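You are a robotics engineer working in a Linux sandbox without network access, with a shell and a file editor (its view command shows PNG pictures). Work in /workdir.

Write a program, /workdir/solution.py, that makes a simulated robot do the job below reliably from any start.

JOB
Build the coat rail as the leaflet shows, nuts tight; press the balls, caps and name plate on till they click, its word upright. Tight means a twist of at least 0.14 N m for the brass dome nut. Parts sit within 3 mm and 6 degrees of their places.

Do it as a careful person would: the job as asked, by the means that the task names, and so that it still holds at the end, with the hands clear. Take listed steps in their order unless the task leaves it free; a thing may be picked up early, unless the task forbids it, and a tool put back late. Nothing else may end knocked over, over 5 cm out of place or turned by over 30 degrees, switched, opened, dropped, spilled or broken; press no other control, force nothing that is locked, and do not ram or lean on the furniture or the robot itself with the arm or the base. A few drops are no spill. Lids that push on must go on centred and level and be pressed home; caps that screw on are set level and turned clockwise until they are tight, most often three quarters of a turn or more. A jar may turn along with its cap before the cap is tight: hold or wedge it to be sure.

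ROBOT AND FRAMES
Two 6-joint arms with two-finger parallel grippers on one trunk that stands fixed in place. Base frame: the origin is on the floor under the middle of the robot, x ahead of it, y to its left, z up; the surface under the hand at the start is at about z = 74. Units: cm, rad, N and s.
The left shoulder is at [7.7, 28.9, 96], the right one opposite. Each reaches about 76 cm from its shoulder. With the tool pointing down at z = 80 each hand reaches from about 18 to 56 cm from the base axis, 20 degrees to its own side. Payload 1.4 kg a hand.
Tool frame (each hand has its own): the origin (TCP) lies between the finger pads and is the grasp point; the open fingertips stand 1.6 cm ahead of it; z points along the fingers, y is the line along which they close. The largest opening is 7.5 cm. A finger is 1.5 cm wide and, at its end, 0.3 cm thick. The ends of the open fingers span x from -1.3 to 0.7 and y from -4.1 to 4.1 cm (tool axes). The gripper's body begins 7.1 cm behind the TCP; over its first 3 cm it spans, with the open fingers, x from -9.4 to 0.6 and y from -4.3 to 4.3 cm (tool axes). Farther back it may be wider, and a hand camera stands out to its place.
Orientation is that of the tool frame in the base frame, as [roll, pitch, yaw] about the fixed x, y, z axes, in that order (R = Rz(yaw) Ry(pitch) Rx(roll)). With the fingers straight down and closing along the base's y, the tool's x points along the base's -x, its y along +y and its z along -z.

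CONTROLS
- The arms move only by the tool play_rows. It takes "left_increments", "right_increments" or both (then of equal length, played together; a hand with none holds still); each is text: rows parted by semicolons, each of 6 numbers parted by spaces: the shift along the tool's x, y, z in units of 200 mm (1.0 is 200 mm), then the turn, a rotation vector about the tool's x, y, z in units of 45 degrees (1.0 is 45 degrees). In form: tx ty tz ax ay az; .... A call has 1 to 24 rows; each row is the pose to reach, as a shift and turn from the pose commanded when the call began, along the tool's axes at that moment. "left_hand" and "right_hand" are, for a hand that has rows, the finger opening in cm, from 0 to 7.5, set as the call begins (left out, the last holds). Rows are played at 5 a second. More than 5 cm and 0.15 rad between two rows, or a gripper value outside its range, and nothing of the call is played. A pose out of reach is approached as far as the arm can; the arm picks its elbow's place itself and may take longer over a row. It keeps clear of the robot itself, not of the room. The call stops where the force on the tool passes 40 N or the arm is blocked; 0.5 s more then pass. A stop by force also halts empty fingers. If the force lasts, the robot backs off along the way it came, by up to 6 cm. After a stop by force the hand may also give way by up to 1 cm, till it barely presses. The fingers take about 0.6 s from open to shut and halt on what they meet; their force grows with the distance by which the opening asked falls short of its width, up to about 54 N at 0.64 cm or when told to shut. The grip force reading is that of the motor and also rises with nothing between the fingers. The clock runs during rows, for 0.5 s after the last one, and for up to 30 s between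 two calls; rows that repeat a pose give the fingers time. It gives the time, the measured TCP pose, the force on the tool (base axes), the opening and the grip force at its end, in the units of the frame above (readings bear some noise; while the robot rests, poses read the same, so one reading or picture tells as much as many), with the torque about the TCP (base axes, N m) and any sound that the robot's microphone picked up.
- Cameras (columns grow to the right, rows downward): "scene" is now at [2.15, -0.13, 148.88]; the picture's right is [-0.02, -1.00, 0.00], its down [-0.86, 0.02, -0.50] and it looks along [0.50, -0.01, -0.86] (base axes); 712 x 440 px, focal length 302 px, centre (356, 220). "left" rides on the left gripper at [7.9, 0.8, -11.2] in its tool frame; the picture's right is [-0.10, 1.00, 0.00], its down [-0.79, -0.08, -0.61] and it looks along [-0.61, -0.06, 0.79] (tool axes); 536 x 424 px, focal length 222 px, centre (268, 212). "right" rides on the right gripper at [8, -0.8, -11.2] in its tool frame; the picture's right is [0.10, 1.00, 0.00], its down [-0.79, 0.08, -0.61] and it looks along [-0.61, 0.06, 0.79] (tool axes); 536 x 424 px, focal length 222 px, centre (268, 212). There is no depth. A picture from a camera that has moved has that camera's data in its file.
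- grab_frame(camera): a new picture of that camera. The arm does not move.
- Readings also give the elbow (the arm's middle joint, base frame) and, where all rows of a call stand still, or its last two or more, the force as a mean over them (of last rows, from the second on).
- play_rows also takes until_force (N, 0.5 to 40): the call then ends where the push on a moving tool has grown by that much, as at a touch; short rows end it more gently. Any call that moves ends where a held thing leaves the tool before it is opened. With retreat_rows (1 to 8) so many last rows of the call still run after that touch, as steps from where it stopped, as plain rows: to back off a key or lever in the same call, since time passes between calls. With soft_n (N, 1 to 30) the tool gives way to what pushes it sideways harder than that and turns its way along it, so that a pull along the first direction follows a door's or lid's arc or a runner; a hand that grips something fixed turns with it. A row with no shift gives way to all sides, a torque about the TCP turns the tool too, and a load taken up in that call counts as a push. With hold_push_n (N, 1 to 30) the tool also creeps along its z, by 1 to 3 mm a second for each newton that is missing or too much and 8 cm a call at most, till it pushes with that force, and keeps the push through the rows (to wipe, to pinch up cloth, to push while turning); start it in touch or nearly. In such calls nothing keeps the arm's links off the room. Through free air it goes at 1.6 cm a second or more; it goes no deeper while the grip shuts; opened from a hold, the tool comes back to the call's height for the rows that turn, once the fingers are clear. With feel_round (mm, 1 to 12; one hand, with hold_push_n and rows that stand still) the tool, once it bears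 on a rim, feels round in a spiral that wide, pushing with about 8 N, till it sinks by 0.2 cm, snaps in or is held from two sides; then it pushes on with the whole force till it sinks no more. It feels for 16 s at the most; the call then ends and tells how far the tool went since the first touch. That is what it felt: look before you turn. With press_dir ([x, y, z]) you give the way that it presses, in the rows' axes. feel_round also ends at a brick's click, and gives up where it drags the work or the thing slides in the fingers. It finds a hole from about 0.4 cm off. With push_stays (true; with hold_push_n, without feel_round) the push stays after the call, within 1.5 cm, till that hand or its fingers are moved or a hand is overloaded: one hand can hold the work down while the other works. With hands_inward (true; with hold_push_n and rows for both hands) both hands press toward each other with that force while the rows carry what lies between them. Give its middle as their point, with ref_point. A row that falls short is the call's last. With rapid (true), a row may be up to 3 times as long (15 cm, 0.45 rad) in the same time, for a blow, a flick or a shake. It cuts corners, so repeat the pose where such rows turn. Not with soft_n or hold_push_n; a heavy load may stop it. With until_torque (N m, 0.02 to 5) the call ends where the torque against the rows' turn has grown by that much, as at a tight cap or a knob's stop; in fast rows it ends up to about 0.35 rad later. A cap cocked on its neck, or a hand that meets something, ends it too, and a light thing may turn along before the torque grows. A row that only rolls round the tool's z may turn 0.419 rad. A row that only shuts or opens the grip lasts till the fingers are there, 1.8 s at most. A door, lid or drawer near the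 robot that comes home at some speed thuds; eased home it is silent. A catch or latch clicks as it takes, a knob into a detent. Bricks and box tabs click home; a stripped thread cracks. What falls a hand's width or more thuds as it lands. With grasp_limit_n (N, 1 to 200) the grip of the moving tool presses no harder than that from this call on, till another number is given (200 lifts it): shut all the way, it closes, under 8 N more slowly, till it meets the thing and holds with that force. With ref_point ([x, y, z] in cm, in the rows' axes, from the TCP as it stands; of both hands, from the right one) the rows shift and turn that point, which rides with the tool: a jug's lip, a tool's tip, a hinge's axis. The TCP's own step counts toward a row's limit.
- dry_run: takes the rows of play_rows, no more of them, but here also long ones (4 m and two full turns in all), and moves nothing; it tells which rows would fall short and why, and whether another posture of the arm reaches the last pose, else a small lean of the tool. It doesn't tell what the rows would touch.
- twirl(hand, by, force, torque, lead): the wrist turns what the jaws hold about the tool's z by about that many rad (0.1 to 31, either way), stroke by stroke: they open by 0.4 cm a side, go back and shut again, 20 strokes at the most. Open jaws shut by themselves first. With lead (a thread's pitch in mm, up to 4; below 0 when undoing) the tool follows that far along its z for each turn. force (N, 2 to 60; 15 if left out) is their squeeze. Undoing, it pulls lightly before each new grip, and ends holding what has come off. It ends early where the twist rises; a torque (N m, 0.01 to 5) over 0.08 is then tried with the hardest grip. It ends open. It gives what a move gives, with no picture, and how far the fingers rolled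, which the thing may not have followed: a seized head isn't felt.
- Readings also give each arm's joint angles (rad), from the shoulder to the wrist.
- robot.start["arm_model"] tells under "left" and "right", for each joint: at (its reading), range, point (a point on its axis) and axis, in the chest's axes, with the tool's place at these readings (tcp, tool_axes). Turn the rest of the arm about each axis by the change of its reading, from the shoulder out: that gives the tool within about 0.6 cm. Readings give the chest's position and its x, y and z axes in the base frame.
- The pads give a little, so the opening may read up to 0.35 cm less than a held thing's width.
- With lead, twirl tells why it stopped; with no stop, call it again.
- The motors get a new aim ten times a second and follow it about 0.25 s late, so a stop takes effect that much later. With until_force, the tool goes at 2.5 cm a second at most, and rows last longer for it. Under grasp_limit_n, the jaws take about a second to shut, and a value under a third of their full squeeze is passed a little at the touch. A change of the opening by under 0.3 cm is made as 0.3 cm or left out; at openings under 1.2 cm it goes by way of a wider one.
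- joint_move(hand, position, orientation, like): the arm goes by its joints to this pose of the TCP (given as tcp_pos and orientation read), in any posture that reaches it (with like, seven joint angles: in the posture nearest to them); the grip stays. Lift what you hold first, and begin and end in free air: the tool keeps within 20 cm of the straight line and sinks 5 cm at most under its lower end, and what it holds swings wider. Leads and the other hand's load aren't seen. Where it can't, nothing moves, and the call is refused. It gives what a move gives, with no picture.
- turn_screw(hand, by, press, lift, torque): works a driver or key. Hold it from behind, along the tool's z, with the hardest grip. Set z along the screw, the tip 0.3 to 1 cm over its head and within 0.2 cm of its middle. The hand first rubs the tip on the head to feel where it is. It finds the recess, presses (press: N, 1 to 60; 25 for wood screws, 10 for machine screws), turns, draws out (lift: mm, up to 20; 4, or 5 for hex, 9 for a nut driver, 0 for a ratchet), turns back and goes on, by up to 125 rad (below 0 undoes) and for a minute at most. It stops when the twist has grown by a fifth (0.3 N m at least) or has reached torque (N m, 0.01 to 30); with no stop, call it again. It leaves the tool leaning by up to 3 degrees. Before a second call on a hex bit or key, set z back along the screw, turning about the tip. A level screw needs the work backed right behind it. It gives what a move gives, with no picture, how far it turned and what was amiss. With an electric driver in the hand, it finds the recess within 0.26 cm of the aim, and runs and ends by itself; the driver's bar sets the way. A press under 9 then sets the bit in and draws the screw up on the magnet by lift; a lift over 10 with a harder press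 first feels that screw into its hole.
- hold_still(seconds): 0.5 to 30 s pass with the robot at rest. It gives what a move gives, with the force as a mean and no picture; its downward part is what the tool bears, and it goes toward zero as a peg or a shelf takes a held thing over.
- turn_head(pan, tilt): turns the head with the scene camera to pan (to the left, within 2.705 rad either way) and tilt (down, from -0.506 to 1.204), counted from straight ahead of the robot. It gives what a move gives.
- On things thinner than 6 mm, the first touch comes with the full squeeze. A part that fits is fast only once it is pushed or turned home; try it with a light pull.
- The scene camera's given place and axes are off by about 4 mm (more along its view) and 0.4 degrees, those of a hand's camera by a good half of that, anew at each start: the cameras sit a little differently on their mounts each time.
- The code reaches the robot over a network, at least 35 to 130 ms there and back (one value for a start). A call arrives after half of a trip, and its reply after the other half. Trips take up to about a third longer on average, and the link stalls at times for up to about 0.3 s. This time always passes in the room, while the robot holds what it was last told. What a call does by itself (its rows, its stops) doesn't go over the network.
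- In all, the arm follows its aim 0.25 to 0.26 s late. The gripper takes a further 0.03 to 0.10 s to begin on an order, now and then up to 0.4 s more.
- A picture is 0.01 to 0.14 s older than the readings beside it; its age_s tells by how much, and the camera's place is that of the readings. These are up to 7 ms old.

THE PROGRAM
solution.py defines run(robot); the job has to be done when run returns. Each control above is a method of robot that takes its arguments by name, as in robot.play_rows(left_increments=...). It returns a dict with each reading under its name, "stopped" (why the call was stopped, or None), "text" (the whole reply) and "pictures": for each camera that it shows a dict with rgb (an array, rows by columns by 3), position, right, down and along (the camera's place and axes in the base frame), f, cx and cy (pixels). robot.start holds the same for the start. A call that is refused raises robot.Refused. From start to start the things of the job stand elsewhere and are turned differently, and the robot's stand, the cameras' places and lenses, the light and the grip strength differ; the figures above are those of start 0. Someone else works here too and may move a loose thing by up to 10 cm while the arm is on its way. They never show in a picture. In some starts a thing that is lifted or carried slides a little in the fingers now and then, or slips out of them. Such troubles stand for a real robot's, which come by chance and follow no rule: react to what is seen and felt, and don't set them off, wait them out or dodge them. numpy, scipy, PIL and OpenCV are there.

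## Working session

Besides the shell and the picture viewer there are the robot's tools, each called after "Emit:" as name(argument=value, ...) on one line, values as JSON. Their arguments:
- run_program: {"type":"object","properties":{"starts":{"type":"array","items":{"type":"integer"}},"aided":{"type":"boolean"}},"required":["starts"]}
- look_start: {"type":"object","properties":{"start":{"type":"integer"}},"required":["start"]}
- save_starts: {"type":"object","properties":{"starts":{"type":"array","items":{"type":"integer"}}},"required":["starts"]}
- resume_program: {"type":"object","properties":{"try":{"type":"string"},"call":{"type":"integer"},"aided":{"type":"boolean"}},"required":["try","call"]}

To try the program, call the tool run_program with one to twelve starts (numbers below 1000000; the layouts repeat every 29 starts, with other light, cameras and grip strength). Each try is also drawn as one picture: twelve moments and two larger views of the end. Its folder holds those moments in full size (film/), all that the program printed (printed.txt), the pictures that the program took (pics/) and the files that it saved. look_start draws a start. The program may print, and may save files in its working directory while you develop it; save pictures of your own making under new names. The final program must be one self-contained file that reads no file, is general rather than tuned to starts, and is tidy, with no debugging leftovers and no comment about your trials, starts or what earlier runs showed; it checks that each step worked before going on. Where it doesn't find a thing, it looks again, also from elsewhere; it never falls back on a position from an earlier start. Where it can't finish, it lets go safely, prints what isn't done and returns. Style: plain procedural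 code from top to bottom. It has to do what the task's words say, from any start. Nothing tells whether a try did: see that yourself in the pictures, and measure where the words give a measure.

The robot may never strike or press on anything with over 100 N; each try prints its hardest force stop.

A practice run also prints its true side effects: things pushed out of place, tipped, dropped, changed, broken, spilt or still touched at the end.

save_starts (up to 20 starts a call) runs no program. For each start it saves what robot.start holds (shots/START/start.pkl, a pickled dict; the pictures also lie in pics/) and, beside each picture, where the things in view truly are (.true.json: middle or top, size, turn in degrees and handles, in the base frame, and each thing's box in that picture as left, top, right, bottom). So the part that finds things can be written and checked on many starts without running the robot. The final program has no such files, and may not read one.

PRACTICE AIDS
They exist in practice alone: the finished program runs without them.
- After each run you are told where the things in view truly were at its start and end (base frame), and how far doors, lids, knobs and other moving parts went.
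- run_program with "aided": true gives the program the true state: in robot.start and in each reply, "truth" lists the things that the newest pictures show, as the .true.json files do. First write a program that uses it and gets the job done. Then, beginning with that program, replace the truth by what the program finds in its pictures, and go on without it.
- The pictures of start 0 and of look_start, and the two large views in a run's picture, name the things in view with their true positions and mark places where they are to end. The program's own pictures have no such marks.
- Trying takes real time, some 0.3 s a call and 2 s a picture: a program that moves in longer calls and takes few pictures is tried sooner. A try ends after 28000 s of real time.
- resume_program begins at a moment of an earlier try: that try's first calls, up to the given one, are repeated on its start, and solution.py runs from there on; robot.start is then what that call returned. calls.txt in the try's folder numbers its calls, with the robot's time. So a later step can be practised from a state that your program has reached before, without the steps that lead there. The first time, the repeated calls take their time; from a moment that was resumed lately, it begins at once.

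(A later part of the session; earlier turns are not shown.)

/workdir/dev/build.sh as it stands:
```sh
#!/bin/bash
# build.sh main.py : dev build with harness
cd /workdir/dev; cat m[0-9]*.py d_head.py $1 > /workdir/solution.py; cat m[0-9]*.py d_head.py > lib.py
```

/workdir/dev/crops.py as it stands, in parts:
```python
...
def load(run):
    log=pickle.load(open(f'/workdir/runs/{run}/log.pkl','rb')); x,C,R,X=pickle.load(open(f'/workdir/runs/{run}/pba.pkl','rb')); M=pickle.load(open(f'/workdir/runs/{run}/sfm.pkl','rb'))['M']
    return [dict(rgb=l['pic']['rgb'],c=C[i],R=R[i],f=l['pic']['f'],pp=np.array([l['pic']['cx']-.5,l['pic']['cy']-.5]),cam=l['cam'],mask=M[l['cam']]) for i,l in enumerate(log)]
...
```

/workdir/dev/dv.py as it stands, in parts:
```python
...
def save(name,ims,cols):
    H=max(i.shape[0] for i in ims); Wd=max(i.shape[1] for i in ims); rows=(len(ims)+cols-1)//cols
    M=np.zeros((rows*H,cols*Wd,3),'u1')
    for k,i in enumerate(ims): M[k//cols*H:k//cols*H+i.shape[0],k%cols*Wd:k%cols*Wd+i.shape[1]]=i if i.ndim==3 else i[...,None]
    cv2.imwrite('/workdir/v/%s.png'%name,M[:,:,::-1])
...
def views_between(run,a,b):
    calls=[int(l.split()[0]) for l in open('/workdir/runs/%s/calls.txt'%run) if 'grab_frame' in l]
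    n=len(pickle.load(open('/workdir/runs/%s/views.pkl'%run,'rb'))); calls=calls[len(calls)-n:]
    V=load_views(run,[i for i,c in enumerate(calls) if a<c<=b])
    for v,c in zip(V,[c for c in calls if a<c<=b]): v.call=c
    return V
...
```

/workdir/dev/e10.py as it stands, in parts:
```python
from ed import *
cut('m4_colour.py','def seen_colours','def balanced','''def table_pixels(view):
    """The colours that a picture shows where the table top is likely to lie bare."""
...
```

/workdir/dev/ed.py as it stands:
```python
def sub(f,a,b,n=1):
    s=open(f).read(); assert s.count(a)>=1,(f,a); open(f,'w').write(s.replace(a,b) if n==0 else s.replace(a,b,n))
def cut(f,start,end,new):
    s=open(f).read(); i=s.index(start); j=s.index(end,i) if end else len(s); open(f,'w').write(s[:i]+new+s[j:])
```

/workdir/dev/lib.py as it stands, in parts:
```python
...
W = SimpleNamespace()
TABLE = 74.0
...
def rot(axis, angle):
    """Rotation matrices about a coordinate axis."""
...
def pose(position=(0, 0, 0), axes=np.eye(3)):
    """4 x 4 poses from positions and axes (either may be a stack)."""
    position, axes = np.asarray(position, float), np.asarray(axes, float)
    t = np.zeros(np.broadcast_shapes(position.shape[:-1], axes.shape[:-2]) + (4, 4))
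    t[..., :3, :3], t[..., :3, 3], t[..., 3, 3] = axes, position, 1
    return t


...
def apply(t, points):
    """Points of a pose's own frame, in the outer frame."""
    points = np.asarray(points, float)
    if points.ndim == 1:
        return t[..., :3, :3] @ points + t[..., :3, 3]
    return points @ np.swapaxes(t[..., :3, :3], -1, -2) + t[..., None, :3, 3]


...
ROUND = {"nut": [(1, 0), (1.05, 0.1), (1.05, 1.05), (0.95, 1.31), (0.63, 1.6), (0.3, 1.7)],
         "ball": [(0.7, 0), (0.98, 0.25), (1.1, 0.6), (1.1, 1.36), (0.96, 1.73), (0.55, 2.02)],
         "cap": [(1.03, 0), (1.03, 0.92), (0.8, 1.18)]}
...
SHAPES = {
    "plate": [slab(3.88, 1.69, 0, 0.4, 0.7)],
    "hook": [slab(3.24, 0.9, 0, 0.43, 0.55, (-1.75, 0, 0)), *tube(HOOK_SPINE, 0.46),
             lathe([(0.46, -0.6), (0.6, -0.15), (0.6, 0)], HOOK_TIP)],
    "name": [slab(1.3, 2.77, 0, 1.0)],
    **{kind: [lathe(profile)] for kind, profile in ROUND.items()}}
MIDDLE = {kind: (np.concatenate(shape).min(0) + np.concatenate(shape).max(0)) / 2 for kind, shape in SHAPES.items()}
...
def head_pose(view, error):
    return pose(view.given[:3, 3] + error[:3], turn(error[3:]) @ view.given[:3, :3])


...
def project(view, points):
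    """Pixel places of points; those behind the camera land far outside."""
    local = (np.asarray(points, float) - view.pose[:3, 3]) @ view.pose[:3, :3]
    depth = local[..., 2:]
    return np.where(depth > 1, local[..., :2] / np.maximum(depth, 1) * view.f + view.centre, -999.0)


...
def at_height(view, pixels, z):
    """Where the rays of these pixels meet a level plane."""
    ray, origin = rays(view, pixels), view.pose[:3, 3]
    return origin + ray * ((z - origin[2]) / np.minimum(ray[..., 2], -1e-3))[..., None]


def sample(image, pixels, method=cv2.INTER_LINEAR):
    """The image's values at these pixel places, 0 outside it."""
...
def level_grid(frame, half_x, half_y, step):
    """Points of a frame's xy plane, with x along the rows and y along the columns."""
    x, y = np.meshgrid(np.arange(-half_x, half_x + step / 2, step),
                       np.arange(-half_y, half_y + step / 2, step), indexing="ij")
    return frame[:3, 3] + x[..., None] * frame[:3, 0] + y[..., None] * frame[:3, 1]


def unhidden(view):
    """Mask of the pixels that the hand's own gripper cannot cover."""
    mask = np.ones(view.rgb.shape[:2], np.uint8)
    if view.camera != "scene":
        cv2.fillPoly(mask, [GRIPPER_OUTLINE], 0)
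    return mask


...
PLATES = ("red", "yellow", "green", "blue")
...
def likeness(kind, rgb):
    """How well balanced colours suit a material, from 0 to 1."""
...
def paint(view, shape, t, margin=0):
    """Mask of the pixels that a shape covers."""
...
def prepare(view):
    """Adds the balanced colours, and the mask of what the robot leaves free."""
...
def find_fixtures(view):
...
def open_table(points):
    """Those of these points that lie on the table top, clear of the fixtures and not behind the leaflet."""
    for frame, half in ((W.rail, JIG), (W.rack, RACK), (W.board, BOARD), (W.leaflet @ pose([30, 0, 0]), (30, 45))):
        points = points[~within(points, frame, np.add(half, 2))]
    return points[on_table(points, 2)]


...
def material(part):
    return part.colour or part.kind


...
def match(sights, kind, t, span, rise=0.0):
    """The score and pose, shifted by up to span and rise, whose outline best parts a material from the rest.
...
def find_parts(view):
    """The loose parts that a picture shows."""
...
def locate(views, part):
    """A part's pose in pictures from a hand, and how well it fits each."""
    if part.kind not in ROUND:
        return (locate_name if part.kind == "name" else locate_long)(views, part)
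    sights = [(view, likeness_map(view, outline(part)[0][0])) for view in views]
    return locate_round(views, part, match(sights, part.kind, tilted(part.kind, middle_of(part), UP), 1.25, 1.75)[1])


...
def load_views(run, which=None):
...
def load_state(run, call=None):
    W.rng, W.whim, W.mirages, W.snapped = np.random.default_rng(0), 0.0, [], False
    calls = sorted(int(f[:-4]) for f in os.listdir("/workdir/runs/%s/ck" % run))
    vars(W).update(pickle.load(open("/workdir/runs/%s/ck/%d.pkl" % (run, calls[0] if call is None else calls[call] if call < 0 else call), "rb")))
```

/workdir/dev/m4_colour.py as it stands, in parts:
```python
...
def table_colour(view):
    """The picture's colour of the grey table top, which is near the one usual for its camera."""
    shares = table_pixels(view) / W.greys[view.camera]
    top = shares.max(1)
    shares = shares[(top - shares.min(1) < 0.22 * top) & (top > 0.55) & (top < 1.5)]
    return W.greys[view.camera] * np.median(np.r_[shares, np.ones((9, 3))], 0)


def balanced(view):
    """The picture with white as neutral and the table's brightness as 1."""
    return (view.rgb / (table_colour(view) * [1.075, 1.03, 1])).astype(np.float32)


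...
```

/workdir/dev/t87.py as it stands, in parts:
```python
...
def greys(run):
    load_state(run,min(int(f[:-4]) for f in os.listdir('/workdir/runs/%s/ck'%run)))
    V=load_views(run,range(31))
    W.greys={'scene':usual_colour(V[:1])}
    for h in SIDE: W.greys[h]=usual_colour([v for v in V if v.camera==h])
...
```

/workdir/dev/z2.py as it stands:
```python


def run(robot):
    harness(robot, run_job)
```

View /workdir/v/a.png

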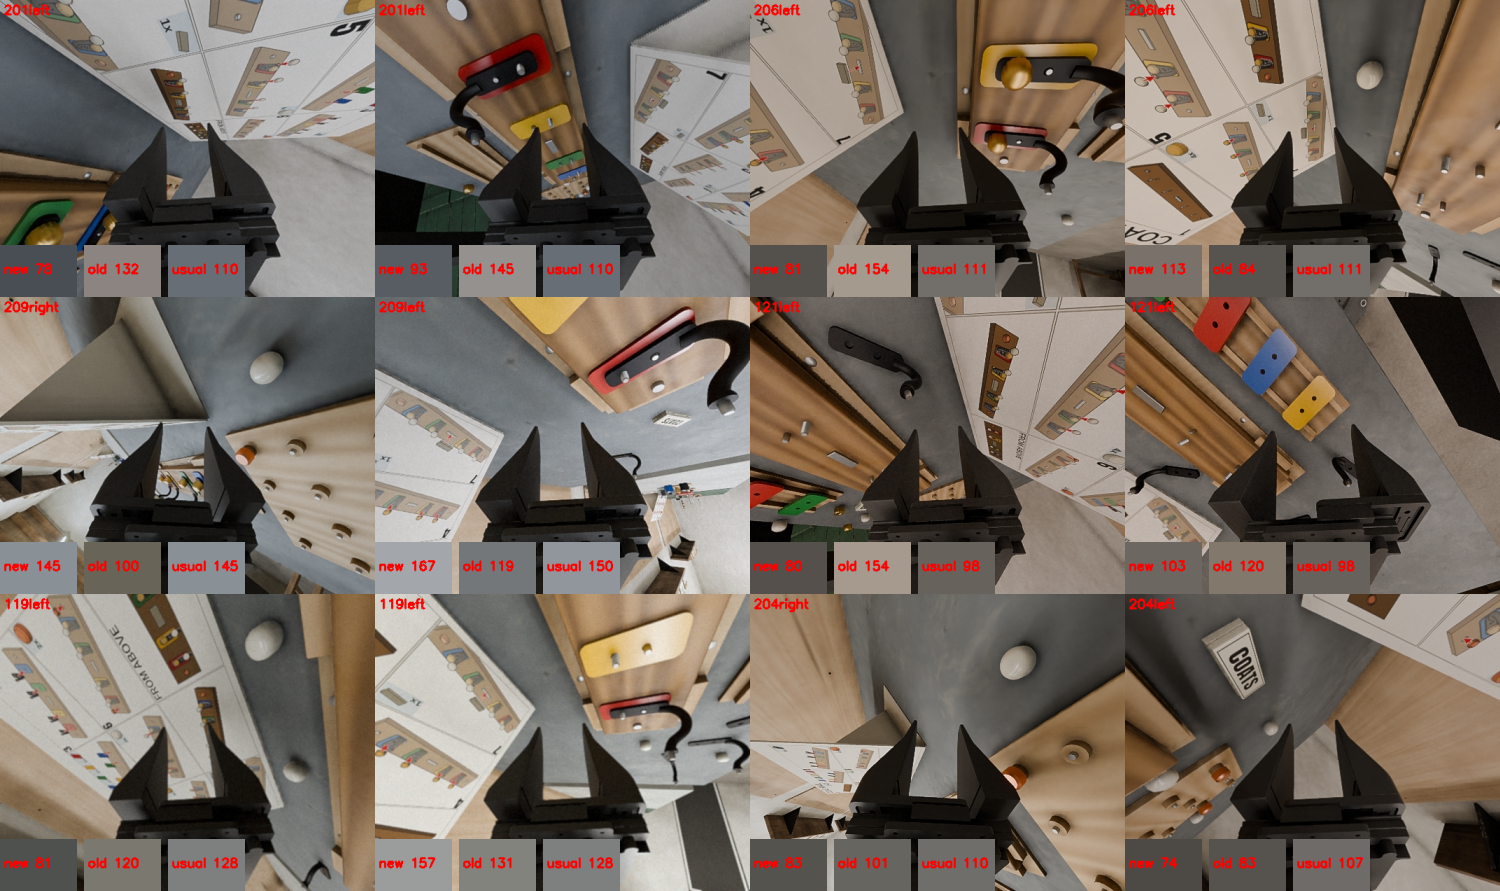

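```bash
cd /workdir/dev; cat m8_examine.py; sed -n '/^def examine/,/^def find_loose/p' m91_handle.py; sed -n 56,140p m5_fit.py
```

```text
# ------------------------------------------------- measuring a part closely

# The name plate's lettering, a sign to the millimetre.
WORD = np.pad([[".+#".index(sign) for sign in row] for row in """
.++++....++#++...+++#+..++#++++..+##+.
+#####..+#####+..+####+.+#####++#####+
##++##+.###+##+..+####+.+####+.+##+###
##..+#+.##+.+##..+####+...##+..+#+.+##
##..+#+.##+.+##..+#+##+...##+..+##+...
##..+++.##+.+##..##++##...##+..+###+..
##......##+.+##..##++##...##+...+###+.
##......##+.+##..##.+##...##+....+###.
##..+...##+.+##..##..##...##+.....+###
##..##+.##+.+##..##..##...##+..+++.+##
##..##+.##+.+##.+######+..##+..+##..##
##..##+.##+.+##.+######+..##+..+##..##
###+##+.+##+##+.+##..##+..##+..+##+###
+#####..+#####+.+##..##+..##+...#####+
.++++.....+#+...+++..+++..+++....+##+.
""".split()], ((1, 1), (2, 2))).ravel()
WORD_SPOTS = -level_grid(pose([0, 0, -1.0]), 0.8, 2.05, 0.1).reshape(-1, 3)


def word_misses(view, t):
    """How a picture differs from the lettering for poses of the name plate; 2 in squares is no likeness."""
    pixels = project(view, apply(t, WORD_SPOTS))
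    free = sample(view.free, pixels, cv2.INTER_NEAREST)[0]
    seen, wanted = (unit(free * (x - (free * x).sum(-1, keepdims=True) / max(free.sum(), 1)))
                    for x in (sample(view.colours[..., 1].copy(), pixels), -WORD))
    return seen - wanted


def fit_word(view, t, span):
    """Moves the name plate in its own plane till its lettering lies on that in a picture."""
    x, steps = np.zeros(3), np.diag([0.04, 0.04, 0.02])

    def moved(x):
        return t @ pose(x * [1, 1, 0], rot(2, x[..., 2]))

    for yaw in (0, -0.07, 0.07):
        tries = np.r_[[x], level_grid(pose([0, 0, yaw]), span, span, 0.12).reshape(-1, 3)]
        x = tries[(word_misses(view, moved(tries)) ** 2).sum(1).argmin()]
    for _ in range(5):
        misses = word_misses(view, moved(x + np.r_[0 * steps[:1], steps, -steps]))
        slopes = (misses[1:4] - misses[4:]) / (2 * steps.sum(1, keepdims=True))
        x = x - np.linalg.solve(slopes @ slopes.T + np.eye(3), slopes @ misses[0])
    shown = sample(view.free, project(view, apply(moved(x), WORD_SPOTS)), cv2.INTER_NEAREST).mean()
    return moved(x), (1 - (misses[0] ** 2).sum() / 2) * ramp(shown, 0.3, 0.6)


def find_word(views, t):
    """The name plate's pose near this one, by its lettering, and how well that shows in each picture."""
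    ways = [[fit_word(view, t @ pose(axes=rot(2, yaw)), 0.6) for view in views] for yaw in (0, np.pi)]
    poses, quality = map(np.array, zip(*max(ways, key=lambda fits: sum(q for _, q in fits))))
    weights = ramp(quality, 0.5, 0.8) + 1e-6
    centres = apply(poses, UP)
    sights = unit(centres - [view.pose[:3, 3] for view in views])
    across = weights[:, None, None] * (1.002 * np.eye(3) - sights[:, None] * sights[..., None])
    centre = np.linalg.solve(across.sum(0), (across @ centres[..., None]).sum(0))[:, 0]
    axes = Rotation.from_matrix(poses[:, :3, :3]).mean(weights).as_matrix()
    return pose(centre - axes[:, 2], axes), quality


def locate_overturned(views, middle):
    """The pose of a name plate that lies on its face or on an edge, and how sure that is."""
    sights = [(view, likeness_map(view, "warm")) for view in views]
    place = np.r_[middle[:2], floor_under("name", middle)]
    tries = [match(sights, "name", resting("name", rot(2, yaw) @ rest, place), 2.5)
             for rest in RESTS["name"][1:3] for yaw in np.radians(np.arange(0, 180, 10))]
    t = max(tries, key=lambda pair: pair[0])[1]
    t = fit(views, [("warm", SHAPES["name"])], t, [0.4, 0.4, 0.2, 1e-4, 1e-4, 0.12], (8, 5, 3, 2.5))[0]
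    middle = apply(t, MIDDLE["name"])

    def lettered(way):
        facing = ramp(unit(np.array([view.pose[:3, 3] for view in views]) - middle) @ way[:3, 2], 0.1, 0.4)
        return facing @ (find_word(views, way)[1] - 0.45)

    t = max((t, pose(middle, rot(2, np.pi)) @ shifted(t, -middle)), key=lettered)
    D.info = lettered(t), lettered(pose(middle, rot(2, np.pi)) @ shifted(t, -middle))
    return t, np.array([match([sight], "name", t, 0.2)[0] for sight in sights])


def outline(part):
    overturned = part.kind == "name" and part.pose[2, 2] < 0.4
    return [("warm" if overturned else "china" if part.kind in ("ball", "name") else material(part), SHAPES[part.kind])]


def tilted(kind, middle, axis):
    """The poses of a round part with this middle and axis; its y axis lies level."""
    x, y, z = np.moveaxis(axis, -1, 0)
    axes = rot(2, np.arctan2(y, x)) @ rot(1, np.arctan2(np.hypot(x, y), z))
    return pose(middle - axes @ MIDDLE[kind], axes)


# Points round a circle, each with a 1 appended, and evenly spread directions from straight up on.
CIRCLE = lathe([(1, 1)], n=48)
DIRECTIONS = rot(2, 2.39996 * np.arange(1200)) @ rot(1, np.arccos(np.linspace(1, -1, 1200))) @ UP


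def robust_circles(radii, trust, tolerances):
    """The shifts and sizes of the circles that best suit rows of radii, and what is left of those."""
    left = radii - np.median(radii, -1, keepdims=True)
    for tolerance in tolerances:
        weights = trust / (1 + (left / tolerance) ** 2) + 1e-4
        circles = np.linalg.solve(CIRCLE.T * weights[..., None, :] @ CIRCLE, ((weights * radii) @ CIRCLE)[..., None])[..., 0]
        left = radii - circles @ CIRCLE.T
    return circles, left


def rim(view, name, middle):
    """A round part's outline: its middle, the picture's axes there, and all round its radius and how sure that is."""
    along = unit(middle - view.pose[:3, 3])
    right = unit(np.cross(view.pose[:3, 1], along))
    across, shift = np.array([right, np.cross(along, right)]), np.zeros(2)
    for reach in (0.5, 0.35, 0.3):
        middle = middle + shift @ across
        pixels, beyond = (project(view, middle + radius * CIRCLE[:, :2] @ across) for radius in (1.05, 1.15))
        scale = 10 * np.linalg.norm(beyond - pixels, axis=1)
        offsets, scores = edge_scores(view, name, pixels, unit(beyond - pixels), np.ceil(2 * reach * scale.mean()) / 2)
        trust = scores.max(1) * sample(view.free, pixels, cv2.INTER_NEAREST)
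        peak = np.maximum(scores - 0.6 * scores.max(1, keepdims=True), 0) + 1e-9
        peak *= np.abs(offsets - offsets[scores.argmax(1), None]) < 1.6
        radii = 1.05 + peak @ offsets / peak.sum(1) / scale
        shift = robust_circles(radii, trust, (0.3, 0.15, 0.15))[0][:2]
    return middle, across, radii, trust


def axis_misfit(view, part, middle):
    """For each direction of a round part's axis: how ill its outline suits a picture, and how plainly its hole shows."""
    kind = part.kind
    middle, across, radii, trust = rim(view, outline(part)[0][0], middle)
    sight = middle - view.pose[:3, 3]
    cosines = (DIRECTIONS @ unit(CIRCLE[:, :2] @ across - sight / (sight @ sight)).T)[..., None]
    radius, height = np.transpose(ROUND[kind])
    widths = (cosines * (height - MIDDLE[kind][2]) + np.sqrt(np.abs(1 - cosines ** 2)) * radius).max(-1)
    model = np.min([np.roll(widths, k, -1) / CIRCLE[k, 0] for k in range(-6, 7)], 0)
    circles, left = robust_circles(radii - model, trust, (0.15, 0.06, 0.04))
    misfit = np.log1p((left / 0.025) ** 2) @ trust + np.minimum((circles[:, 2] / 0.04) ** 2, 20)
    poses = tilted(kind, middle + circles[:, :2] @ across, DIRECTIONS)
    hole, *ring = UNDERSIDES[kind]
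    green = view.colours[..., 1].copy()
    inner, outer = (np.sort(sample(green, project(view, apply(poses, lathe(np.c_[pair, [0, 0]], n=8)))))
                    for pair in ((0.35 * hole, 0.7 * hole), ring))
    facing = ramp(DIRECTIONS @ unit(sight), 0.2, 0.45) * sample(view.free, project(view, poses[:, :3, 3]), cv2.INTER_NEAREST)
    return misfit, facing * (np.clip(1 - inner[:, :8].mean(1) / (outer[:, 1] + 0.01), 0, 0.35) - 0.1)


def locate_round(views, part, t):
    """A round part's pose near this one, with the way that it points."""
    kind = part.kind
    middle = apply(fit(views, outline(part), t, [0.3, 0.3, 0.3, 1e-4, 1e-4, 1e-4])[0], MIDDLE[kind])
    misfit, hole = np.sum([axis_misfit(view, part, middle) for view in views], 0)
    misfit[[0, -1]] *= 0.85
    axis = DIRECTIONS[np.argmin(misfit - 100 * hole)]
    D.info = misfit - 100 * hole
    t = tilted(kind, middle, UP if axis[2] > np.cos(0.15) else axis)
    return fit(views, outline(part), t, [0.4, 0.4, 0.4, 1e-4, 1e-4, 1e-4], (7, 4, 2.5))


def locate_long(views, part):
    """The pose of a plate, a hook or an upright name plate, by its outline."""
    kind, middle = part.kind, middle_of(part)
    sights = [(view, likeness_map(view, outline(part)[0][0])) for view in views]
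    tries = [match(sights, kind, pose(middle, rot(2, yaw)) @ shifted(part.pose, -middle), 1.25, 0.75)
             for yaw in (0, -0.15, 0.15)]
    if max(score for score, _ in tries) < 0.6:
        tries.append(search(sights, kind, project(views[0], middle), 2.5))
    t = max(tries, key=lambda pair: pair[0])[1]
    still, leaning = (fit(views, outline(part), t, [0.4, 0.4, 0.4, lean, lean, 0.12], (8, 5, 3, 2.5))
                      for lean in (1e-4, 0.04))
    return still if kind == "name" or still[1].mean() > leaning[1].mean() - 0.07 else leaning


def locate_name(views, part):
    """The name plate's pose: by its lettering if that faces up, or else as it lies overturned."""
    middle = middle_of(part)
    flat = pose(middle - MIDDLE["name"], rot(2, np.arctan2(-part.pose[0, 1], part.pose[1, 1])))
    upright = find_word(views, locate_long(views, SimpleNamespace(kind="name", pose=flat))[0])
    note("   word", upright[1])
    if np.median(upright[1]) > 0.5:
        return upright
    overturned = locate_overturned(views, middle)
    return upright if overturned[0][2, 2] < -0.4 and upright[1].max() > 0.5 else overturned


def locate(views, part):
    """A part's pose in pictures from a hand, and how well it fits each."""
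    if part.kind not in ROUND:
        return (locate_name if part.kind == "name" else locate_long)(views, part)
    sights = [(view, likeness_map(view, outline(part)[0][0])) for view in views]
    return locate_round(views, part, match(sights, part.kind, tilted(part.kind, middle_of(part), UP), 1.25, 1.75)[1])
def examine(part, hand):
    """Measures a part and its near neighbours with a hand's camera."""
    D.tag = "examine"
    views = look_round(hand, middle_of(part), 3)
    t, quality = locate(views, part)
    note("examine", hand, material(part), middle_of(part), "->", apply(t, MIDDLE[part.kind]), "tilt %.0f yaw %.0f" % (np.degrees(np.arccos(min(t[2, 2], 1))), np.degrees(yaw_of(t))), quality); truth(t, part.kind)
    if np.median(quality) < {"name": 0.42, "plate": 0.15, "hook": 0.15}.get(part.kind, 0.23):
        raise Trouble("a %s is not where it was seen" % part.kind)
    part.pose, part.hand = t, hand
    measure_neighbours(views, part)


def proves_real(part, hand):
    """Examines what was seen from afar, with this hand if that is near enough.  If it is no part, it counts as a mirage."""
    far = np.linalg.norm((middle_of(part) - arm_base(hand))[:2]) > 58
    try:
        examine(part, nearest_hand(middle_of(part)) if far else hand)
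        return True
    except Trouble as trouble:
        note("MIRAGE", trouble)
        W.parts = without(W.parts, part)
        W.mirages.append(part)
        return False


def confirm(view, kind, colour, seat, spot):
    """Examines what a picture shows of a kind about a spot, till one proves to be such a part.  Returns that."""
    for _ in range(4):
        found = [part for part in find_parts(view) if (part.kind, part.colour) == (kind, colour)
                 and (spot is None or (part.score > 0.45 and np.linalg.norm(middle_of(part) - spot) < 20))]
        if not found:
            break
        part = min(found, key=lambda one: 80 * ramp(one.score, 0.6, 0.4)
                   + np.linalg.norm(middle_of(one) - seat) * (1 + 3 * W.whim * W.rng.random()))
        W.parts = [one for one in W.parts if one.kind != kind or np.linalg.norm(middle_of(one) - middle_of(part)) > 1]
        W.parts.append(part)
        if proves_real(part, nearest_hand(seat)):
            return part
    return None


def find_loose(kind, colour, seat):


def edge_scores(view, material, pixels, normals, reach):
    """How much each offset along the normals looks like the material's border, from 0 to 1."""
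    n = int(2 * reach)
    colours = sample(view.colours, pixels[:, None] + np.arange(-n - 6, n + 7)[:, None] / 2 * normals[:, None])
    tones = colours @ np.array([[0.3, 1.2, -1.5], [0.4, 0, 3], [0.3, -1.2, -1.5]], np.float32)
    step = np.linalg.norm(tones[:, 8:-4] - tones[:, 4:-8], axis=-1)
    step = (step / (0.1 + cv2.dilate(step, np.ones((1, 9))))) ** 2
    like = cv2.blur(likeness(material, colours), (3, 1))
    inside, outside = like[:, 2:-10], like[:, 10:-2]
    return np.arange(-n, n + 1) / 2, step * np.clip(0.25 + 0.75 * inside - 0.5 * outside, 0, 1).astype(np.float32)


def fit(views, models, t, spread, reaches=(6, 3, 2.5), axes=np.eye(3), slack=0.002):
    """Moves a pose till its models' outlines lie on the pictures' edges.

    models lists (material, shape); spread is how far the pose may be off along
    and about the axes.  The first joint's backlash lets each picture be off by
    the angle slack; the angle found is noted as its swivel.  Returns the pose and
    how well it fits in each picture."""
    middle = apply(t, np.concatenate([piece[:, :3] for _, shape in models for piece in shape]).mean(0))
    stiffness = np.r_[spread, np.full(len(views), slack + 1e-6)] ** -2.0
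    x = np.zeros(len(stiffness))

    def moved(swivel=0.0, pivot=np.zeros(3)):
        own = pose(middle + axes @ x[:3], turn(axes @ x[3:6])) @ shifted(t, -middle)
        return pose(pivot, rot(2, -swivel)) @ shifted(own, -pivot)

    for reach in reaches:
        slopes, scores, owners = [], [], []
        for i, view in enumerate(views):
            pivot = arm_base(view.camera) if view.camera in SIDE else np.zeros(3)
            now = moved(x[6 + i], pivot)
            for material, shape in models:
                points, pixels, normals = contour(view, shape, now)
                if len(points):
                    points = apply(now, points)
                    depth = (points - view.pose[:3, 3]) @ view.pose[:3, 2]
                    slope = np.c_[normals * view.f, -((pixels - view.centre) * normals).sum(1)]
                    slope = slope @ view.pose[:3, :3].T / depth[:, None]
                    swivel = np.outer(np.cross(slope, points - pivot)[:, 2], np.eye(len(views))[i])
                    slopes.append(np.c_[slope @ axes, np.cross(points - middle, slope) @ axes, swivel])
                    offsets, score = edge_scores(view, material, pixels, normals, reach)
                    scores.append(score)
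                    owners += [i] * len(score)
        if not slopes:
            return t, np.zeros(len(views))
        slopes, scores, change = np.concatenate(slopes), np.concatenate(scores), 0 * x
        for blur in np.geomspace(reach / 2, max(reach / 6, 0.7), 10):
            weights = scores * np.exp(-0.5 * ((offsets - (slopes @ change)[:, None]) / blur) ** 2) / blur
            change = np.linalg.solve(slopes.T * weights.sum(1) @ slopes + np.diag(stiffness),
                                     slopes.T @ (weights @ offsets) - stiffness * x)
        x = x + change
    for view, swivel in zip(views, x[6:]):
        view.swivel = swivel
    found = sample(scores, np.c_[2 * (slopes @ change - offsets[0]), np.arange(len(scores))])
    return moved(), np.bincount(owners, found, len(views)) / (np.bincount(owners, minlength=len(views)) + 5)
```

```bash
cd /workdir/dev; export OMP_NUM_THREADS=1 OPENBLAS_NUM_THREADS=1; cat > t89.py <<'E'
from t87 import *
import lib,re,sys
def rel(view,px):
    shares = px / W.greys[view.camera]; top = shares.max(1)
    shares = shares[(top - shares.min(1) < 0.22 * top) & (top > 0.55) & (top < 1.5)]
    return W.greys[view.camera] * np.median(np.r_[shares, np.ones((9, 3))], 0)
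def pix(view):
    px=np.dstack(np.meshgrid(np.arange(4,536,8),np.arange(4,424,8))).reshape(-1,2)
    px=project(view,open_table(at_height(view,px,TABLE)))
    return rel(view,sample(view.rgb,px)[sample(unhidden(view),px,cv2.INTER_NEAREST)>0]+.5)
C=table_colour
VAR=dict(old=old,grid=C,pix=pix,fixed=lambda v:W.greys[v.camera])
out=[]
for s in sys.argv[1].split(','):
    run='043_start'+s; greys(run); G=dict(W.greys)
    cks=sorted(int(f[:-4]) for f in os.listdir('/workdir/runs/%s/ck'%run))
    L=open('/workdir/runs/%s/log.txt'%run).read().split('\n')
    for l,nx in zip(L,L[1:]):
        m=re.match(r'\[(\d+) \d+\] examine (\w+) (\w+) \[(.*?)\] -> \[(.*?)\] tilt (\S+) yaw (\S+) \[(.*?)\]',l)
        if not m or ('MIRAGE' in nx and s!='210'): continue
        call=int(m[1]); mat=m[3]; kind='plate' if mat in PLATES else mat
        if kind not in ROUND and float(m[6])>20 and s!='210': continue
        if s=='210' and (m[2]=='left' or len([o for o in out if o['s']=='210'])>40): continue
        load_state(run,max([c for c in cks if c<=call] or cks[:1])); W.greys=G
        V=[v for v in views_between(run,call-12,call) if v.camera==m[2]][-len(m[8].split()):]
        prior,res=np.array(m[4].split(),float),np.array(m[5].split(),float); o=dict(s=s,call=call,mat=mat,hand=m[2],res=res,q=np.array(m[8].split(),float))
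        for name,f in VAR.items():
            lib.table_colour=f
            R=rot(2,np.radians(float(m[7]))) if kind not in ROUND else np.eye(3)
            part=SimpleNamespace(kind=kind,colour=mat if kind=='plate' else None,pose=pose(prior-R@MIDDLE[kind],R))
            try:
                t,q=locate([prepare(v) for v in V],part); o[name]=(apply(t,MIDDLE[kind]),q,t[2,2])
            except Exception as e: o[name]=(prior,np.zeros(3),1)
        out.append(o)
pickle.dump(out,open('wb_%s.pkl'%sys.argv[2],'wb'))
E
(timeout 570 python t89.py 200,201,202,203,204,205 a > /tmp/a.txt 2>&1 &) ; timeout 570 python t89.py 210,206,207,208,209,211 b > /tmp/b.txt 2>&1; sleep 5; ls -la wb_*; grep -v word /tmp/a.txt /tmp/b.txt | tail -5
```

```text
-rw-r--r-- 1 agent agent 123364 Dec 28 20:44 wb_a.pkl
-rw-r--r-- 1 agent agent 122637 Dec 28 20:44 wb_b.pkl
/tmp/b.txt:/workdir/dev/lib.py:1394: RuntimeWarning: invalid value encountered in divide
/tmp/b.txt:  radii = 1.05 + peak @ offsets / peak.sum(1) / scale
```

```bash
cd /workdir/dev; cat > t90.py <<'E'
import pickle,numpy as np
np.set_printoptions(precision=2,suppress=True,linewidth=200)
O=pickle.load(open('wb_a.pkl','rb'))+pickle.load(open('wb_b.pkl','rb'))
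K=['old','grid','pix','fixed']
for mat in sorted({o['mat'] for o in O}):
    S=[o for o in O if o['mat']==mat and o['s']!='210']; txt='%6s %3d'%(mat,len(S))
    for k in K:
        q=np.array([np.median(o[k][1]) for o in S]); d=np.array([np.linalg.norm(o[k][0]-o['res']) for o in S])
        txt+=' | %s q %.3f min %.2f d %.3f max %.2f'%(k,q.mean(),q.min(),np.median(d),d.max())
    print(txt)
print()
for o in O:
    if o['s']!='210' and max(np.linalg.norm(o[k][0]-o['res']) for k in K)>.15: print(o['s'],o['call'],o['mat'],o['hand'],o['q'],*['| %s %.2f q %.2f'%(k,np.linalg.norm(o[k][0]-o['res']),np.median(o[k][1])) for k in K])
print()
for o in O:
    if o['s']=='210': print(o['call'],o['mat'],o['res'],o['q'],*['| %s %.2f q %.2f'%(k,np.linalg.norm(o[k][0]-o['res']),np.median(o[k][1])) for k in K[1:]])
E
python t90.py
```

```text
  ball  69 | old q 0.525 min 0.33 d 0.001 max 0.00 | grid q 0.525 min 0.33 d 0.001 max 0.02 | pix q 0.532 min 0.34 d 0.001 max 0.02 | fixed q 0.477 min 0.33 d 0.003 max 0.01
  blue  16 | old q 0.567 min 0.40 d 0.001 max 0.08 | grid q 0.564 min 0.41 d 0.003 max 0.08 | pix q 0.565 min 0.40 d 0.002 max 0.08 | fixed q 0.567 min 0.42 d 0.003 max 0.08
   cap  31 | old q 0.489 min 0.35 d 0.001 max 0.00 | grid q 0.483 min 0.27 d 0.001 max 0.14 | pix q 0.483 min 0.24 d 0.001 max 0.13 | fixed q 0.477 min 0.34 d 0.001 max 0.01
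 green  13 | old q 0.613 min 0.36 d 0.001 max 0.00 | grid q 0.611 min 0.36 d 0.001 max 0.00 | pix q 0.613 min 0.38 d 0.001 max 0.00 | fixed q 0.598 min 0.39 d 0.002 max 0.00
  hook  65 | old q 0.526 min 0.37 d 0.001 max 0.01 | grid q 0.519 min 0.36 d 0.001 max 0.01 | pix q 0.524 min 0.34 d 0.001 max 0.02 | fixed q 0.523 min 0.36 d 0.002 max 0.01
  name  21 | old q 0.953 min 0.94 d 0.000 max 0.00 | grid q 0.953 min 0.94 d 0.000 max 0.00 | pix q 0.953 min 0.94 d 0.000 max 0.00 | fixed q 0.953 min 0.94 d 0.000 max 0.00
   nut  89 | old q 0.551 min 0.10 d 0.001 max 0.00 | grid q 0.552 min 0.23 d 0.001 max 0.62 | pix q 0.552 min 0.23 d 0.001 max 0.61 | fixed q 0.529 min 0.24 d 0.001 max 0.61
   red  11 | old q 0.605 min 0.52 d 0.000 max 0.00 | grid q 0.602 min 0.52 d 0.001 max 0.00 | pix q 0.601 min 0.52 d 0.001 max 0.00 | fixed q 0.589 min 0.51 d 0.001 max 0.00
yellow  11 | old q 0.581 min 0.40 d 0.001 max 0.00 | grid q 0.573 min 0.39 d 0.001 max 0.01 | pix q 0.571 min 0.39 d 0.001 max 0.01 | fixed q 0.580 min 0.43 d 0.001 max 0.01

203 695 nut right [0.1  0.3  0.04] | old 0.00 q 0.10 | grid 0.62 q 0.23 | pix 0.61 q 0.23 | fixed 0.61 q 0.24

137 nut [29.12 15.16 76.22] [0.11 0.18 0.13] | grid 0.87 q 0.37 | pix 0.87 q 0.37 | fixed 0.86 q 0.38
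895 nut [ 52.87 -17.15  74.  ] [0. 0. 0.] | grid 2.41 q 0.50 | pix 2.41 q 0.50 | fixed 2.41 q 0.45
901 nut [ 43.1  -24.05  73.1 ] [0. 0. 0.] | grid 2.40 q 0.57 | pix 2.40 q 0.56 | fixed 2.40 q 0.54
1015 nut [ 43.1  -24.04  73.1 ] [0. 0. 0.] | grid 2.44 q 0.53 | pix 2.44 q 0.54 | fixed 2.45 q 0.49
1021 nut [ 53.51 -17.32  73.1 ] [0. 0. 0.] | grid 3.08 q 0.51 | pix 3.08 q 0.52 | fixed 3.08 q 0.48
1053 nut [ 52.03 -12.04  74.  ] [0. 0. 0.] | grid 2.47 q 0.05 | pix 2.55 q 0.05 | fixed 2.15 q 0.06
1070 nut [51.75 -7.89 74.  ] [0. 0. 0.] | grid 2.77 q 0.09 | pix 1.72 q 0.08 | fixed 2.86 q 0.08
1076 nut [51.86 -9.93 74.  ] [0. 0. 0.] | grid 1.35 q 0.05 | pix 1.34 q 0.04 | fixed 1.33 q 0.04
1156 nut [ 53.51 -17.32  73.1 ] [0. 0. 0.] | grid 3.10 q 0.44 | pix 3.10 q 0.44 | fixed 3.10 q 0.42
1171 nut [ 43.1  -24.18  73.1 ] [0. 0. 0.] | grid 2.51 q 0.56 | pix 2.51 q 0.56 | fixed 2.51 q 0.57
1284 nut [ 43.1  -24.18  73.1 ] [0. 0. 0.] | grid 2.56 q 0.60 | pix 2.56 q 0.60 | fixed 2.56 q 0.56
1299 nut [ 52.87 -17.14  74.  ] [0. 0. 0.] | grid 2.55 q 0.53 | pix 2.55 q 0.49 | fixed 2.55 q 0.49
1324 nut [51.9  -6.74 74.  ] [0. 0. 0.] | grid 1.79 q 0.05 | pix 1.73 q 0.10 | fixed 2.59 q 0.03
1340 nut [50.21 -8.25 74.  ] [0. 0. 0.] | grid 3.77 q 0.05 | pix 3.79 q 0.05 | fixed 3.73 q 0.05
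1346 nut [52.11 -8.9  74.  ] [0. 0. 0.] | grid 1.23 q 0.07 | pix 2.70 q 0.04 | fixed 1.23 q 0.07
1436 nut [ 43.1  -24.18  73.1 ] [0. 0. 0.] | grid 2.57 q 0.62 | pix 2.57 q 0.61 | fixed 2.57 q 0.56
1450 nut [ 52.87 -17.14  74.  ] [0. 0. 0.] | grid 2.38 q 0.48 | pix 2.38 q 0.44 | fixed 2.38 q 0.41
1529 nut [ 46.63 -13.1   74.  ] [0. 0. 0.] | grid 3.13 q 0.05 | pix 3.13 q 0.04 | fixed 3.10 q 0.04
1551 nut [ 43.14 -15.22  74.  ] [0. 0. 0.] | grid 2.44 q 0.07 | pix 2.59 q 0.06 | fixed 2.58 q 0.05
1559 nut [ 53.41 -11.    76.91] [0.07 0.03 0.09] | grid 2.47 q 0.06 | pix 2.47 q 0.06 | fixed 2.53 q 0.07
1566 nut [ 51.85 -14.57  74.  ] [0. 0. 0.] | grid 3.03 q 0.11 | pix 2.96 q 0.08 | fixed 2.91 q 0.08
1572 nut [51.77 -9.05 74.  ] [0. 0. 0.] | grid 1.21 q 0.06 | pix 1.22 q 0.05 | fixed 1.24 q 0.05
1611 nut [ 52.87 -17.14  74.  ] [0. 0. 0.] | grid 2.46 q 0.46 | pix 2.46 q 0.46 | fixed 2.46 q 0.42
1617 nut [ 43.1  -24.18  73.1 ] [0. 0. 0.] | grid 2.50 q 0.52 | pix 2.50 q 0.53 | fixed 2.50 q 0.48
1761 nut [ 52.87 -17.14  74.  ] [0. 0. 0.] | grid 2.48 q 0.44 | pix 2.48 q 0.46 | fixed 2.48 q 0.44
1767 nut [ 43.1  -24.04  73.1 ] [0. 0. 0.] | grid 2.41 q 0.54 | pix 2.41 q 0.55 | fixed 2.41 q 0.51
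1773 nut [ 50.03 -11.56  74.  ] [0. 0. 0.] | grid 2.69 q 0.05 | pix 2.68 q 0.05 | fixed 2.66 q 0.04
1830 nut [ 47.44 -13.12  74.  ] [0. 0. 0.] | grid 3.66 q 0.05 | pix 1.10 q 0.04 | fixed 1.25 q 0.02
1837 nut [51.78 -5.62 74.  ] [0. 0. 0.] | grid 1.61 q 0.05 | pix 1.49 q 0.08 | fixed 1.42 q 0.07
1843 nut [50.63 -7.2  74.  ] [0. 0. 0.] | grid 2.46 q 0.05 | pix 1.94 q 0.05 | fixed 1.98 q 0.04
1849 nut [ 47.34 -10.95  74.  ] [0. 0. 0.] | grid 3.93 q 0.03 | pix 4.12 q 0.04 | fixed 3.93 q 0.03
1877 nut [ 43.1  -24.18  73.1 ] [0. 0. 0.] | grid 2.54 q 0.52 | pix 2.54 q 0.51 | fixed 2.54 q 0.48
1883 nut [ 53.51 -17.32  73.1 ] [0. 0. 0.] | grid 3.13 q 0.50 | pix 3.13 q 0.48 | fixed 3.13 q 0.46
2011 nut [ 52.87 -17.14  74.  ] [0. 0. 0.] | grid 2.49 q 0.48 | pix 2.49 q 0.47 | fixed 2.49 q 0.47
2017 nut [ 43.1  -24.18  73.1 ] [0. 0. 0.] | grid 2.52 q 0.61 | pix 2.52 q 0.59 | fixed 2.52 q 0.57
2077 nut [52.05 -6.61 74.  ] [0. 0. 0.] | grid 1.65 q 0.04 | pix 1.77 q 0.06 | fixed 1.72 q 0.04
2101 nut [ 48.04 -10.54  74.  ] [0. 0. 0.] | grid 3.73 q 0.05 | pix 3.60 q 0.05 | fixed 3.97 q 0.03
2168 nut [ 52.87 -17.14  74.  ] [0. 0. 0.] | grid 2.42 q 0.46 | pix 2.42 q 0.46 | fixed 2.42 q 0.45
2174 nut [ 43.1  -24.18  73.1 ] [0. 0. 0.] | grid 2.46 q 0.45 | pix 2.46 q 0.49 | fixed 2.47 q 0.44
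2252 nut [ 43.1  -24.18  73.1 ] [0. 0. 0.] | grid 2.55 q 0.55 | pix 2.55 q 0.58 | fixed 2.55 q 0.50
2258 nut [ 53.66 -17.47  73.1 ] [0. 0. 0.] | grid 3.23 q 0.47 | pix 3.22 q 0.48 | fixed 3.22 q 0.44
```

```bash
cd /workdir/dev; export OMP_NUM_THREADS=1 OPENBLAS_NUM_THREADS=1; cat > t91.py <<'E'
from t87 import *
run='043_start210'; greys(run); V=load_views(run,range(0,400))
ims=[]
def hsv(c): return cv2.cvtColor(c.reshape(1,-1,3),cv2.COLOR_RGB2HSV)[0]
for cam in ('scene','left','right'):
    vs=[prepare(v) for v in V[:31] if v.camera==cam]
    for name,pts in (('rail',level_grid(W.rail,3,19,.5)),('board',level_grid(W.board,7,7,.5))):
        c=np.concatenate([sample(v.colours,project(v,pts))[sample(v.free,project(v,pts),cv2.INTER_NEAREST)>0] for v in vs])
        if len(c)>50: print(cam,name,np.percentile(hsv(c),[25,50,75],axis=0).T.round(2).tolist(),'wood %.2f nut %.2f cap %.2f'%tuple(likeness(k,c).mean() for k in ('wood','nut','cap')))
    for mat in ('red','yellow','green','blue','nut','cap','ball','hook','name'):
        cs=[v.colours[cv2.erode(paint(v,SHAPES[p.kind],p.pose)*v.free,np.ones((3,3) if cam=='scene' else (7,7)))>0] for v in vs for p in W.parts if material(p)==mat]
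        c=np.concatenate(cs) if cs else []
        if len(c)>5: print('   ',cam,mat,np.median(hsv(c),0).round(2),'like %.2f'%likeness(mat,c).mean())
R=[v for v in V if v.camera=='right']
for v in R[2:14:4]+R[-200:-199]:
    prepare(v); ims+=[v.rgb[::2,::2],np.clip(v.colours[::2,::2]*125,0,255).astype('u1')]
save('a',ims,4)
E
python t91.py
```

```text
scene rail [[31.6, 32.31, 32.98], [0.41, 0.45, 0.49], [1.21, 1.31, 1.39]] wood 0.97 nut 0.10 cap 0.00
scene board [[32.97, 33.74, 34.47], [0.22, 0.26, 0.29], [1.45, 1.51, 1.56]] wood 0.92 nut 0.21 cap 0.02
    scene red [5.57 0.68 1.62] like 0.88
    scene yellow [42.58  0.46  1.8 ] like 0.91
    scene green [124.87   0.44   1.23] like 0.91
    scene blue [217.76   0.62   1.66] like 0.90
    scene nut [38.92  0.38  1.03] like 0.53
    scene cap [26.77  0.59  1.31] like 0.48
    scene ball [201.55   0.06   1.55] like 0.57
    scene hook [210.38   0.09   0.64] like 0.42
    scene name [199.24   0.05   1.11] like 0.42
left rail [[31.3, 32.21, 33.01], [0.47, 0.52, 0.56], [0.98, 1.12, 1.27]] wood 0.96 nut 0.10 cap 0.00
left board [[32.18, 33.43, 34.62], [0.12, 0.28, 0.34], [0.47, 1.3, 1.45]] wood 0.69 nut 0.20 cap 0.01
    left red [6.08 0.7  1.38] like 0.85
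    left yellow [40.4   0.34  1.72] like 0.55
    left green [123.85   0.46   1.05] like 0.82
    left blue [218.42   0.52   1.45] like 0.76
    left nut [38.55  0.52  1.01] like 0.58
    left cap [27.36  0.53  1.02] like 0.42
    left ball [142.26   0.04   1.16] like 0.40
    left hook [243.82   0.05   0.43] like 0.73
    left name [117.62   0.04   1.23] like 0.46
right rail [[30.93, 32.13, 33.15], [0.3, 0.38, 0.47], [1.0, 1.12, 1.24]] wood 0.91 nut 0.11 cap 0.01
right board [[33.6, 34.63, 35.71], [0.2, 0.26, 0.34], [1.21, 1.35, 1.67]] wood 0.76 nut 0.33 cap 0.01
    right red [33.46  0.36  0.99] like 0.16
    right yellow [32.74  0.36  0.79] like 0.05
    right green [55.02  0.36  0.9 ] like 0.26
    right blue [33.02  0.32  0.79] like 0.05
    right nut [69.58  0.25  0.95] like 0.37
    right cap [32.62  0.5   1.15] like 0.17
    right ball [134.68   0.11   1.18] like 0.32
    right hook [207.29   0.08   1.04] like 0.07
    right name [191.28   0.07   0.92] like 0.13
```

View /workdir/v/a.png

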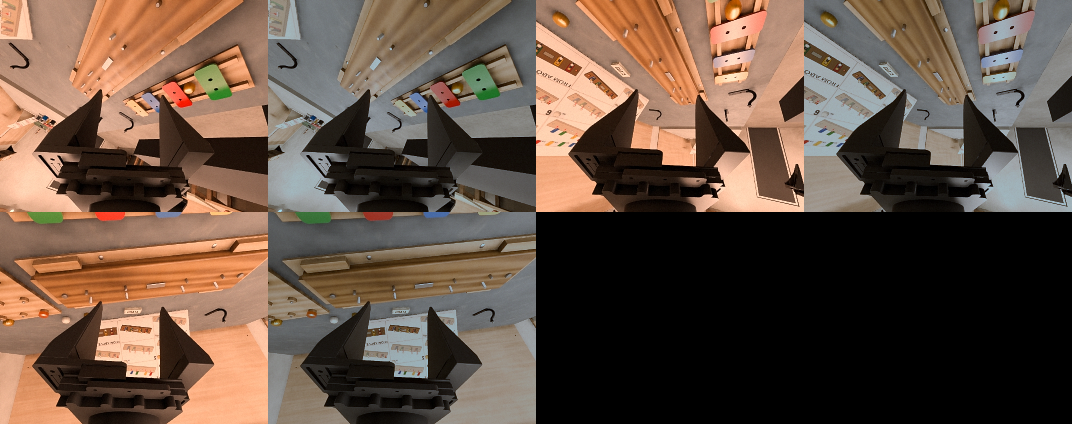

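```bash
cd /workdir/dev; export OMP_NUM_THREADS=1 OPENBLAS_NUM_THREADS=1; cat > t92.py <<'E'
from t87 import *
for run,cam in (('043_start210','right'),('043_start210','left'),('043_start209','left'),('043_start203','scene')):
    greys(run); V=[v for v in load_views(run,range(0,400,3)) if v.camera==cam]
    px=np.concatenate([v.rgb.reshape(-1,3)[::7] for v in V])
    print(run,cam,W.greys[cam].round(),[(100*np.bincount(px[:,c],minlength=256)[[220,235,245,250,252,253,254,255]]/len(px)).round(3).tolist() for c in (0,2)])
    k=px[:,0]>252
    if k.sum(): b=px[k]/(W.greys[cam]*[1.075,1.03,1]); print('  G/R of clipped',np.percentile(b[:,1]/b[:,0],[10,50,90,99]))
E
python t92.py
```

```text
043_start210 right [166. 128. 107.] [[0.597, 0.388, 0.393, 0.549, 0.773, 1.082, 1.427, 5.052], [0.0, 0.0, 0.0, 0.0, 0.0, 0.0, 0.0, 0.0]]
  G/R of clipped [0.938 1.06  1.144 1.207]
043_start210 left [121. 120. 117.] [[0.006, 0.001, 0.0, 0.0, 0.0, 0.0, 0.0, 0.0], [0.001, 0.0, 0.0, 0.0, 0.0, 0.0, 0.0, 0.001]]
  G/R of clipped [1.054 1.058 1.063 1.063]
043_start209 left [145. 150. 155.] [[0.303, 0.144, 0.023, 0.011, 0.008, 0.006, 0.006, 0.024], [0.208, 0.091, 0.015, 0.006, 0.004, 0.004, 0.004, 0.012]]
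  G/R of clipped [0.942 1.001 1.005 1.011]
043_start203 scene [130. 138. 140.] [[0.016, 0.001, 0.001, 0.0, 0.0, 0.0, 0.0, 0.0], [0.008, 0.0, 0.0, 0.0, 0.0, 0.0, 0.0, 0.0]]
  G/R of clipped [0.953 0.953 0.953 0.953]
```

```bash
cd /workdir/dev; export OMP_NUM_THREADS=1 OPENBLAS_NUM_THREADS=1; cat > e11.py <<'E'
from ed import *
sub('m4_colour.py','''    """The picture with white as neutral and the table's brightness as 1."""
    return (view.rgb / (table_colour(view) * [1.075, 1.03, 1])).astype(np.float32)
''','''    """The picture with white as neutral and the table's brightness as 1.  A saturated channel counts as the brightest."""
    colours = (view.rgb / (table_colour(view) * [1.075, 1.03, 1])).astype(np.float32)
    return np.where(view.rgb > 250, np.maximum(np.maximum(colours[..., :1], colours[..., 1:2]), colours[..., 2:]), colours)
''')
E
python e11.py; ./build.sh z2.py; python strip.py; cat > t93.py <<'E'
from t87 import *
import time
for run in ('043_start210','043_start205','043_start203','038_start125'):
    greys(run); v=load_views(run,[0])[0]; v.pose=head_pose(v,W.head_error); was=W.rail.copy(); n=len(W.parts)
    t0=time.time(); prepare(v); t1=time.time(); find_fixtures(v); P=find_parts(v)
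    print(run,v.colours.dtype,'%.3f'%(t1-t0),(W.rail-was)[:3,3].round(2),n,len(P),min(p.score for p in P).round(2))
# a hand view that shows no table at all
v=load_views(run,[5])[0]; v.pose=pose([0,0,200],rot(1,0.)); print(table_colour(v),W.greys[v.camera])
v.pose=pose([400,0,200],rot(1,0.)); print(table_colour(v))
E
python t93.py
```

```text
unused globals []
undefined set() lines 2407 longest 125
043_start210 float32 0.020 [-0. -0. -0.] 19 19 0.69
043_start205 float32 0.016 [-0.14 -0.19 -0.11] 19 19 0.46
043_start203 float32 0.016 [-0.09 -0.35 -0.08] 19 19 0.56
038_start125 float32 0.016 [-0.04 -0.24 -0.04] 19 19 0.52
[110.44  117.5   121.893] [110.44  117.5   121.893]
[110.44  117.5   121.893]
```

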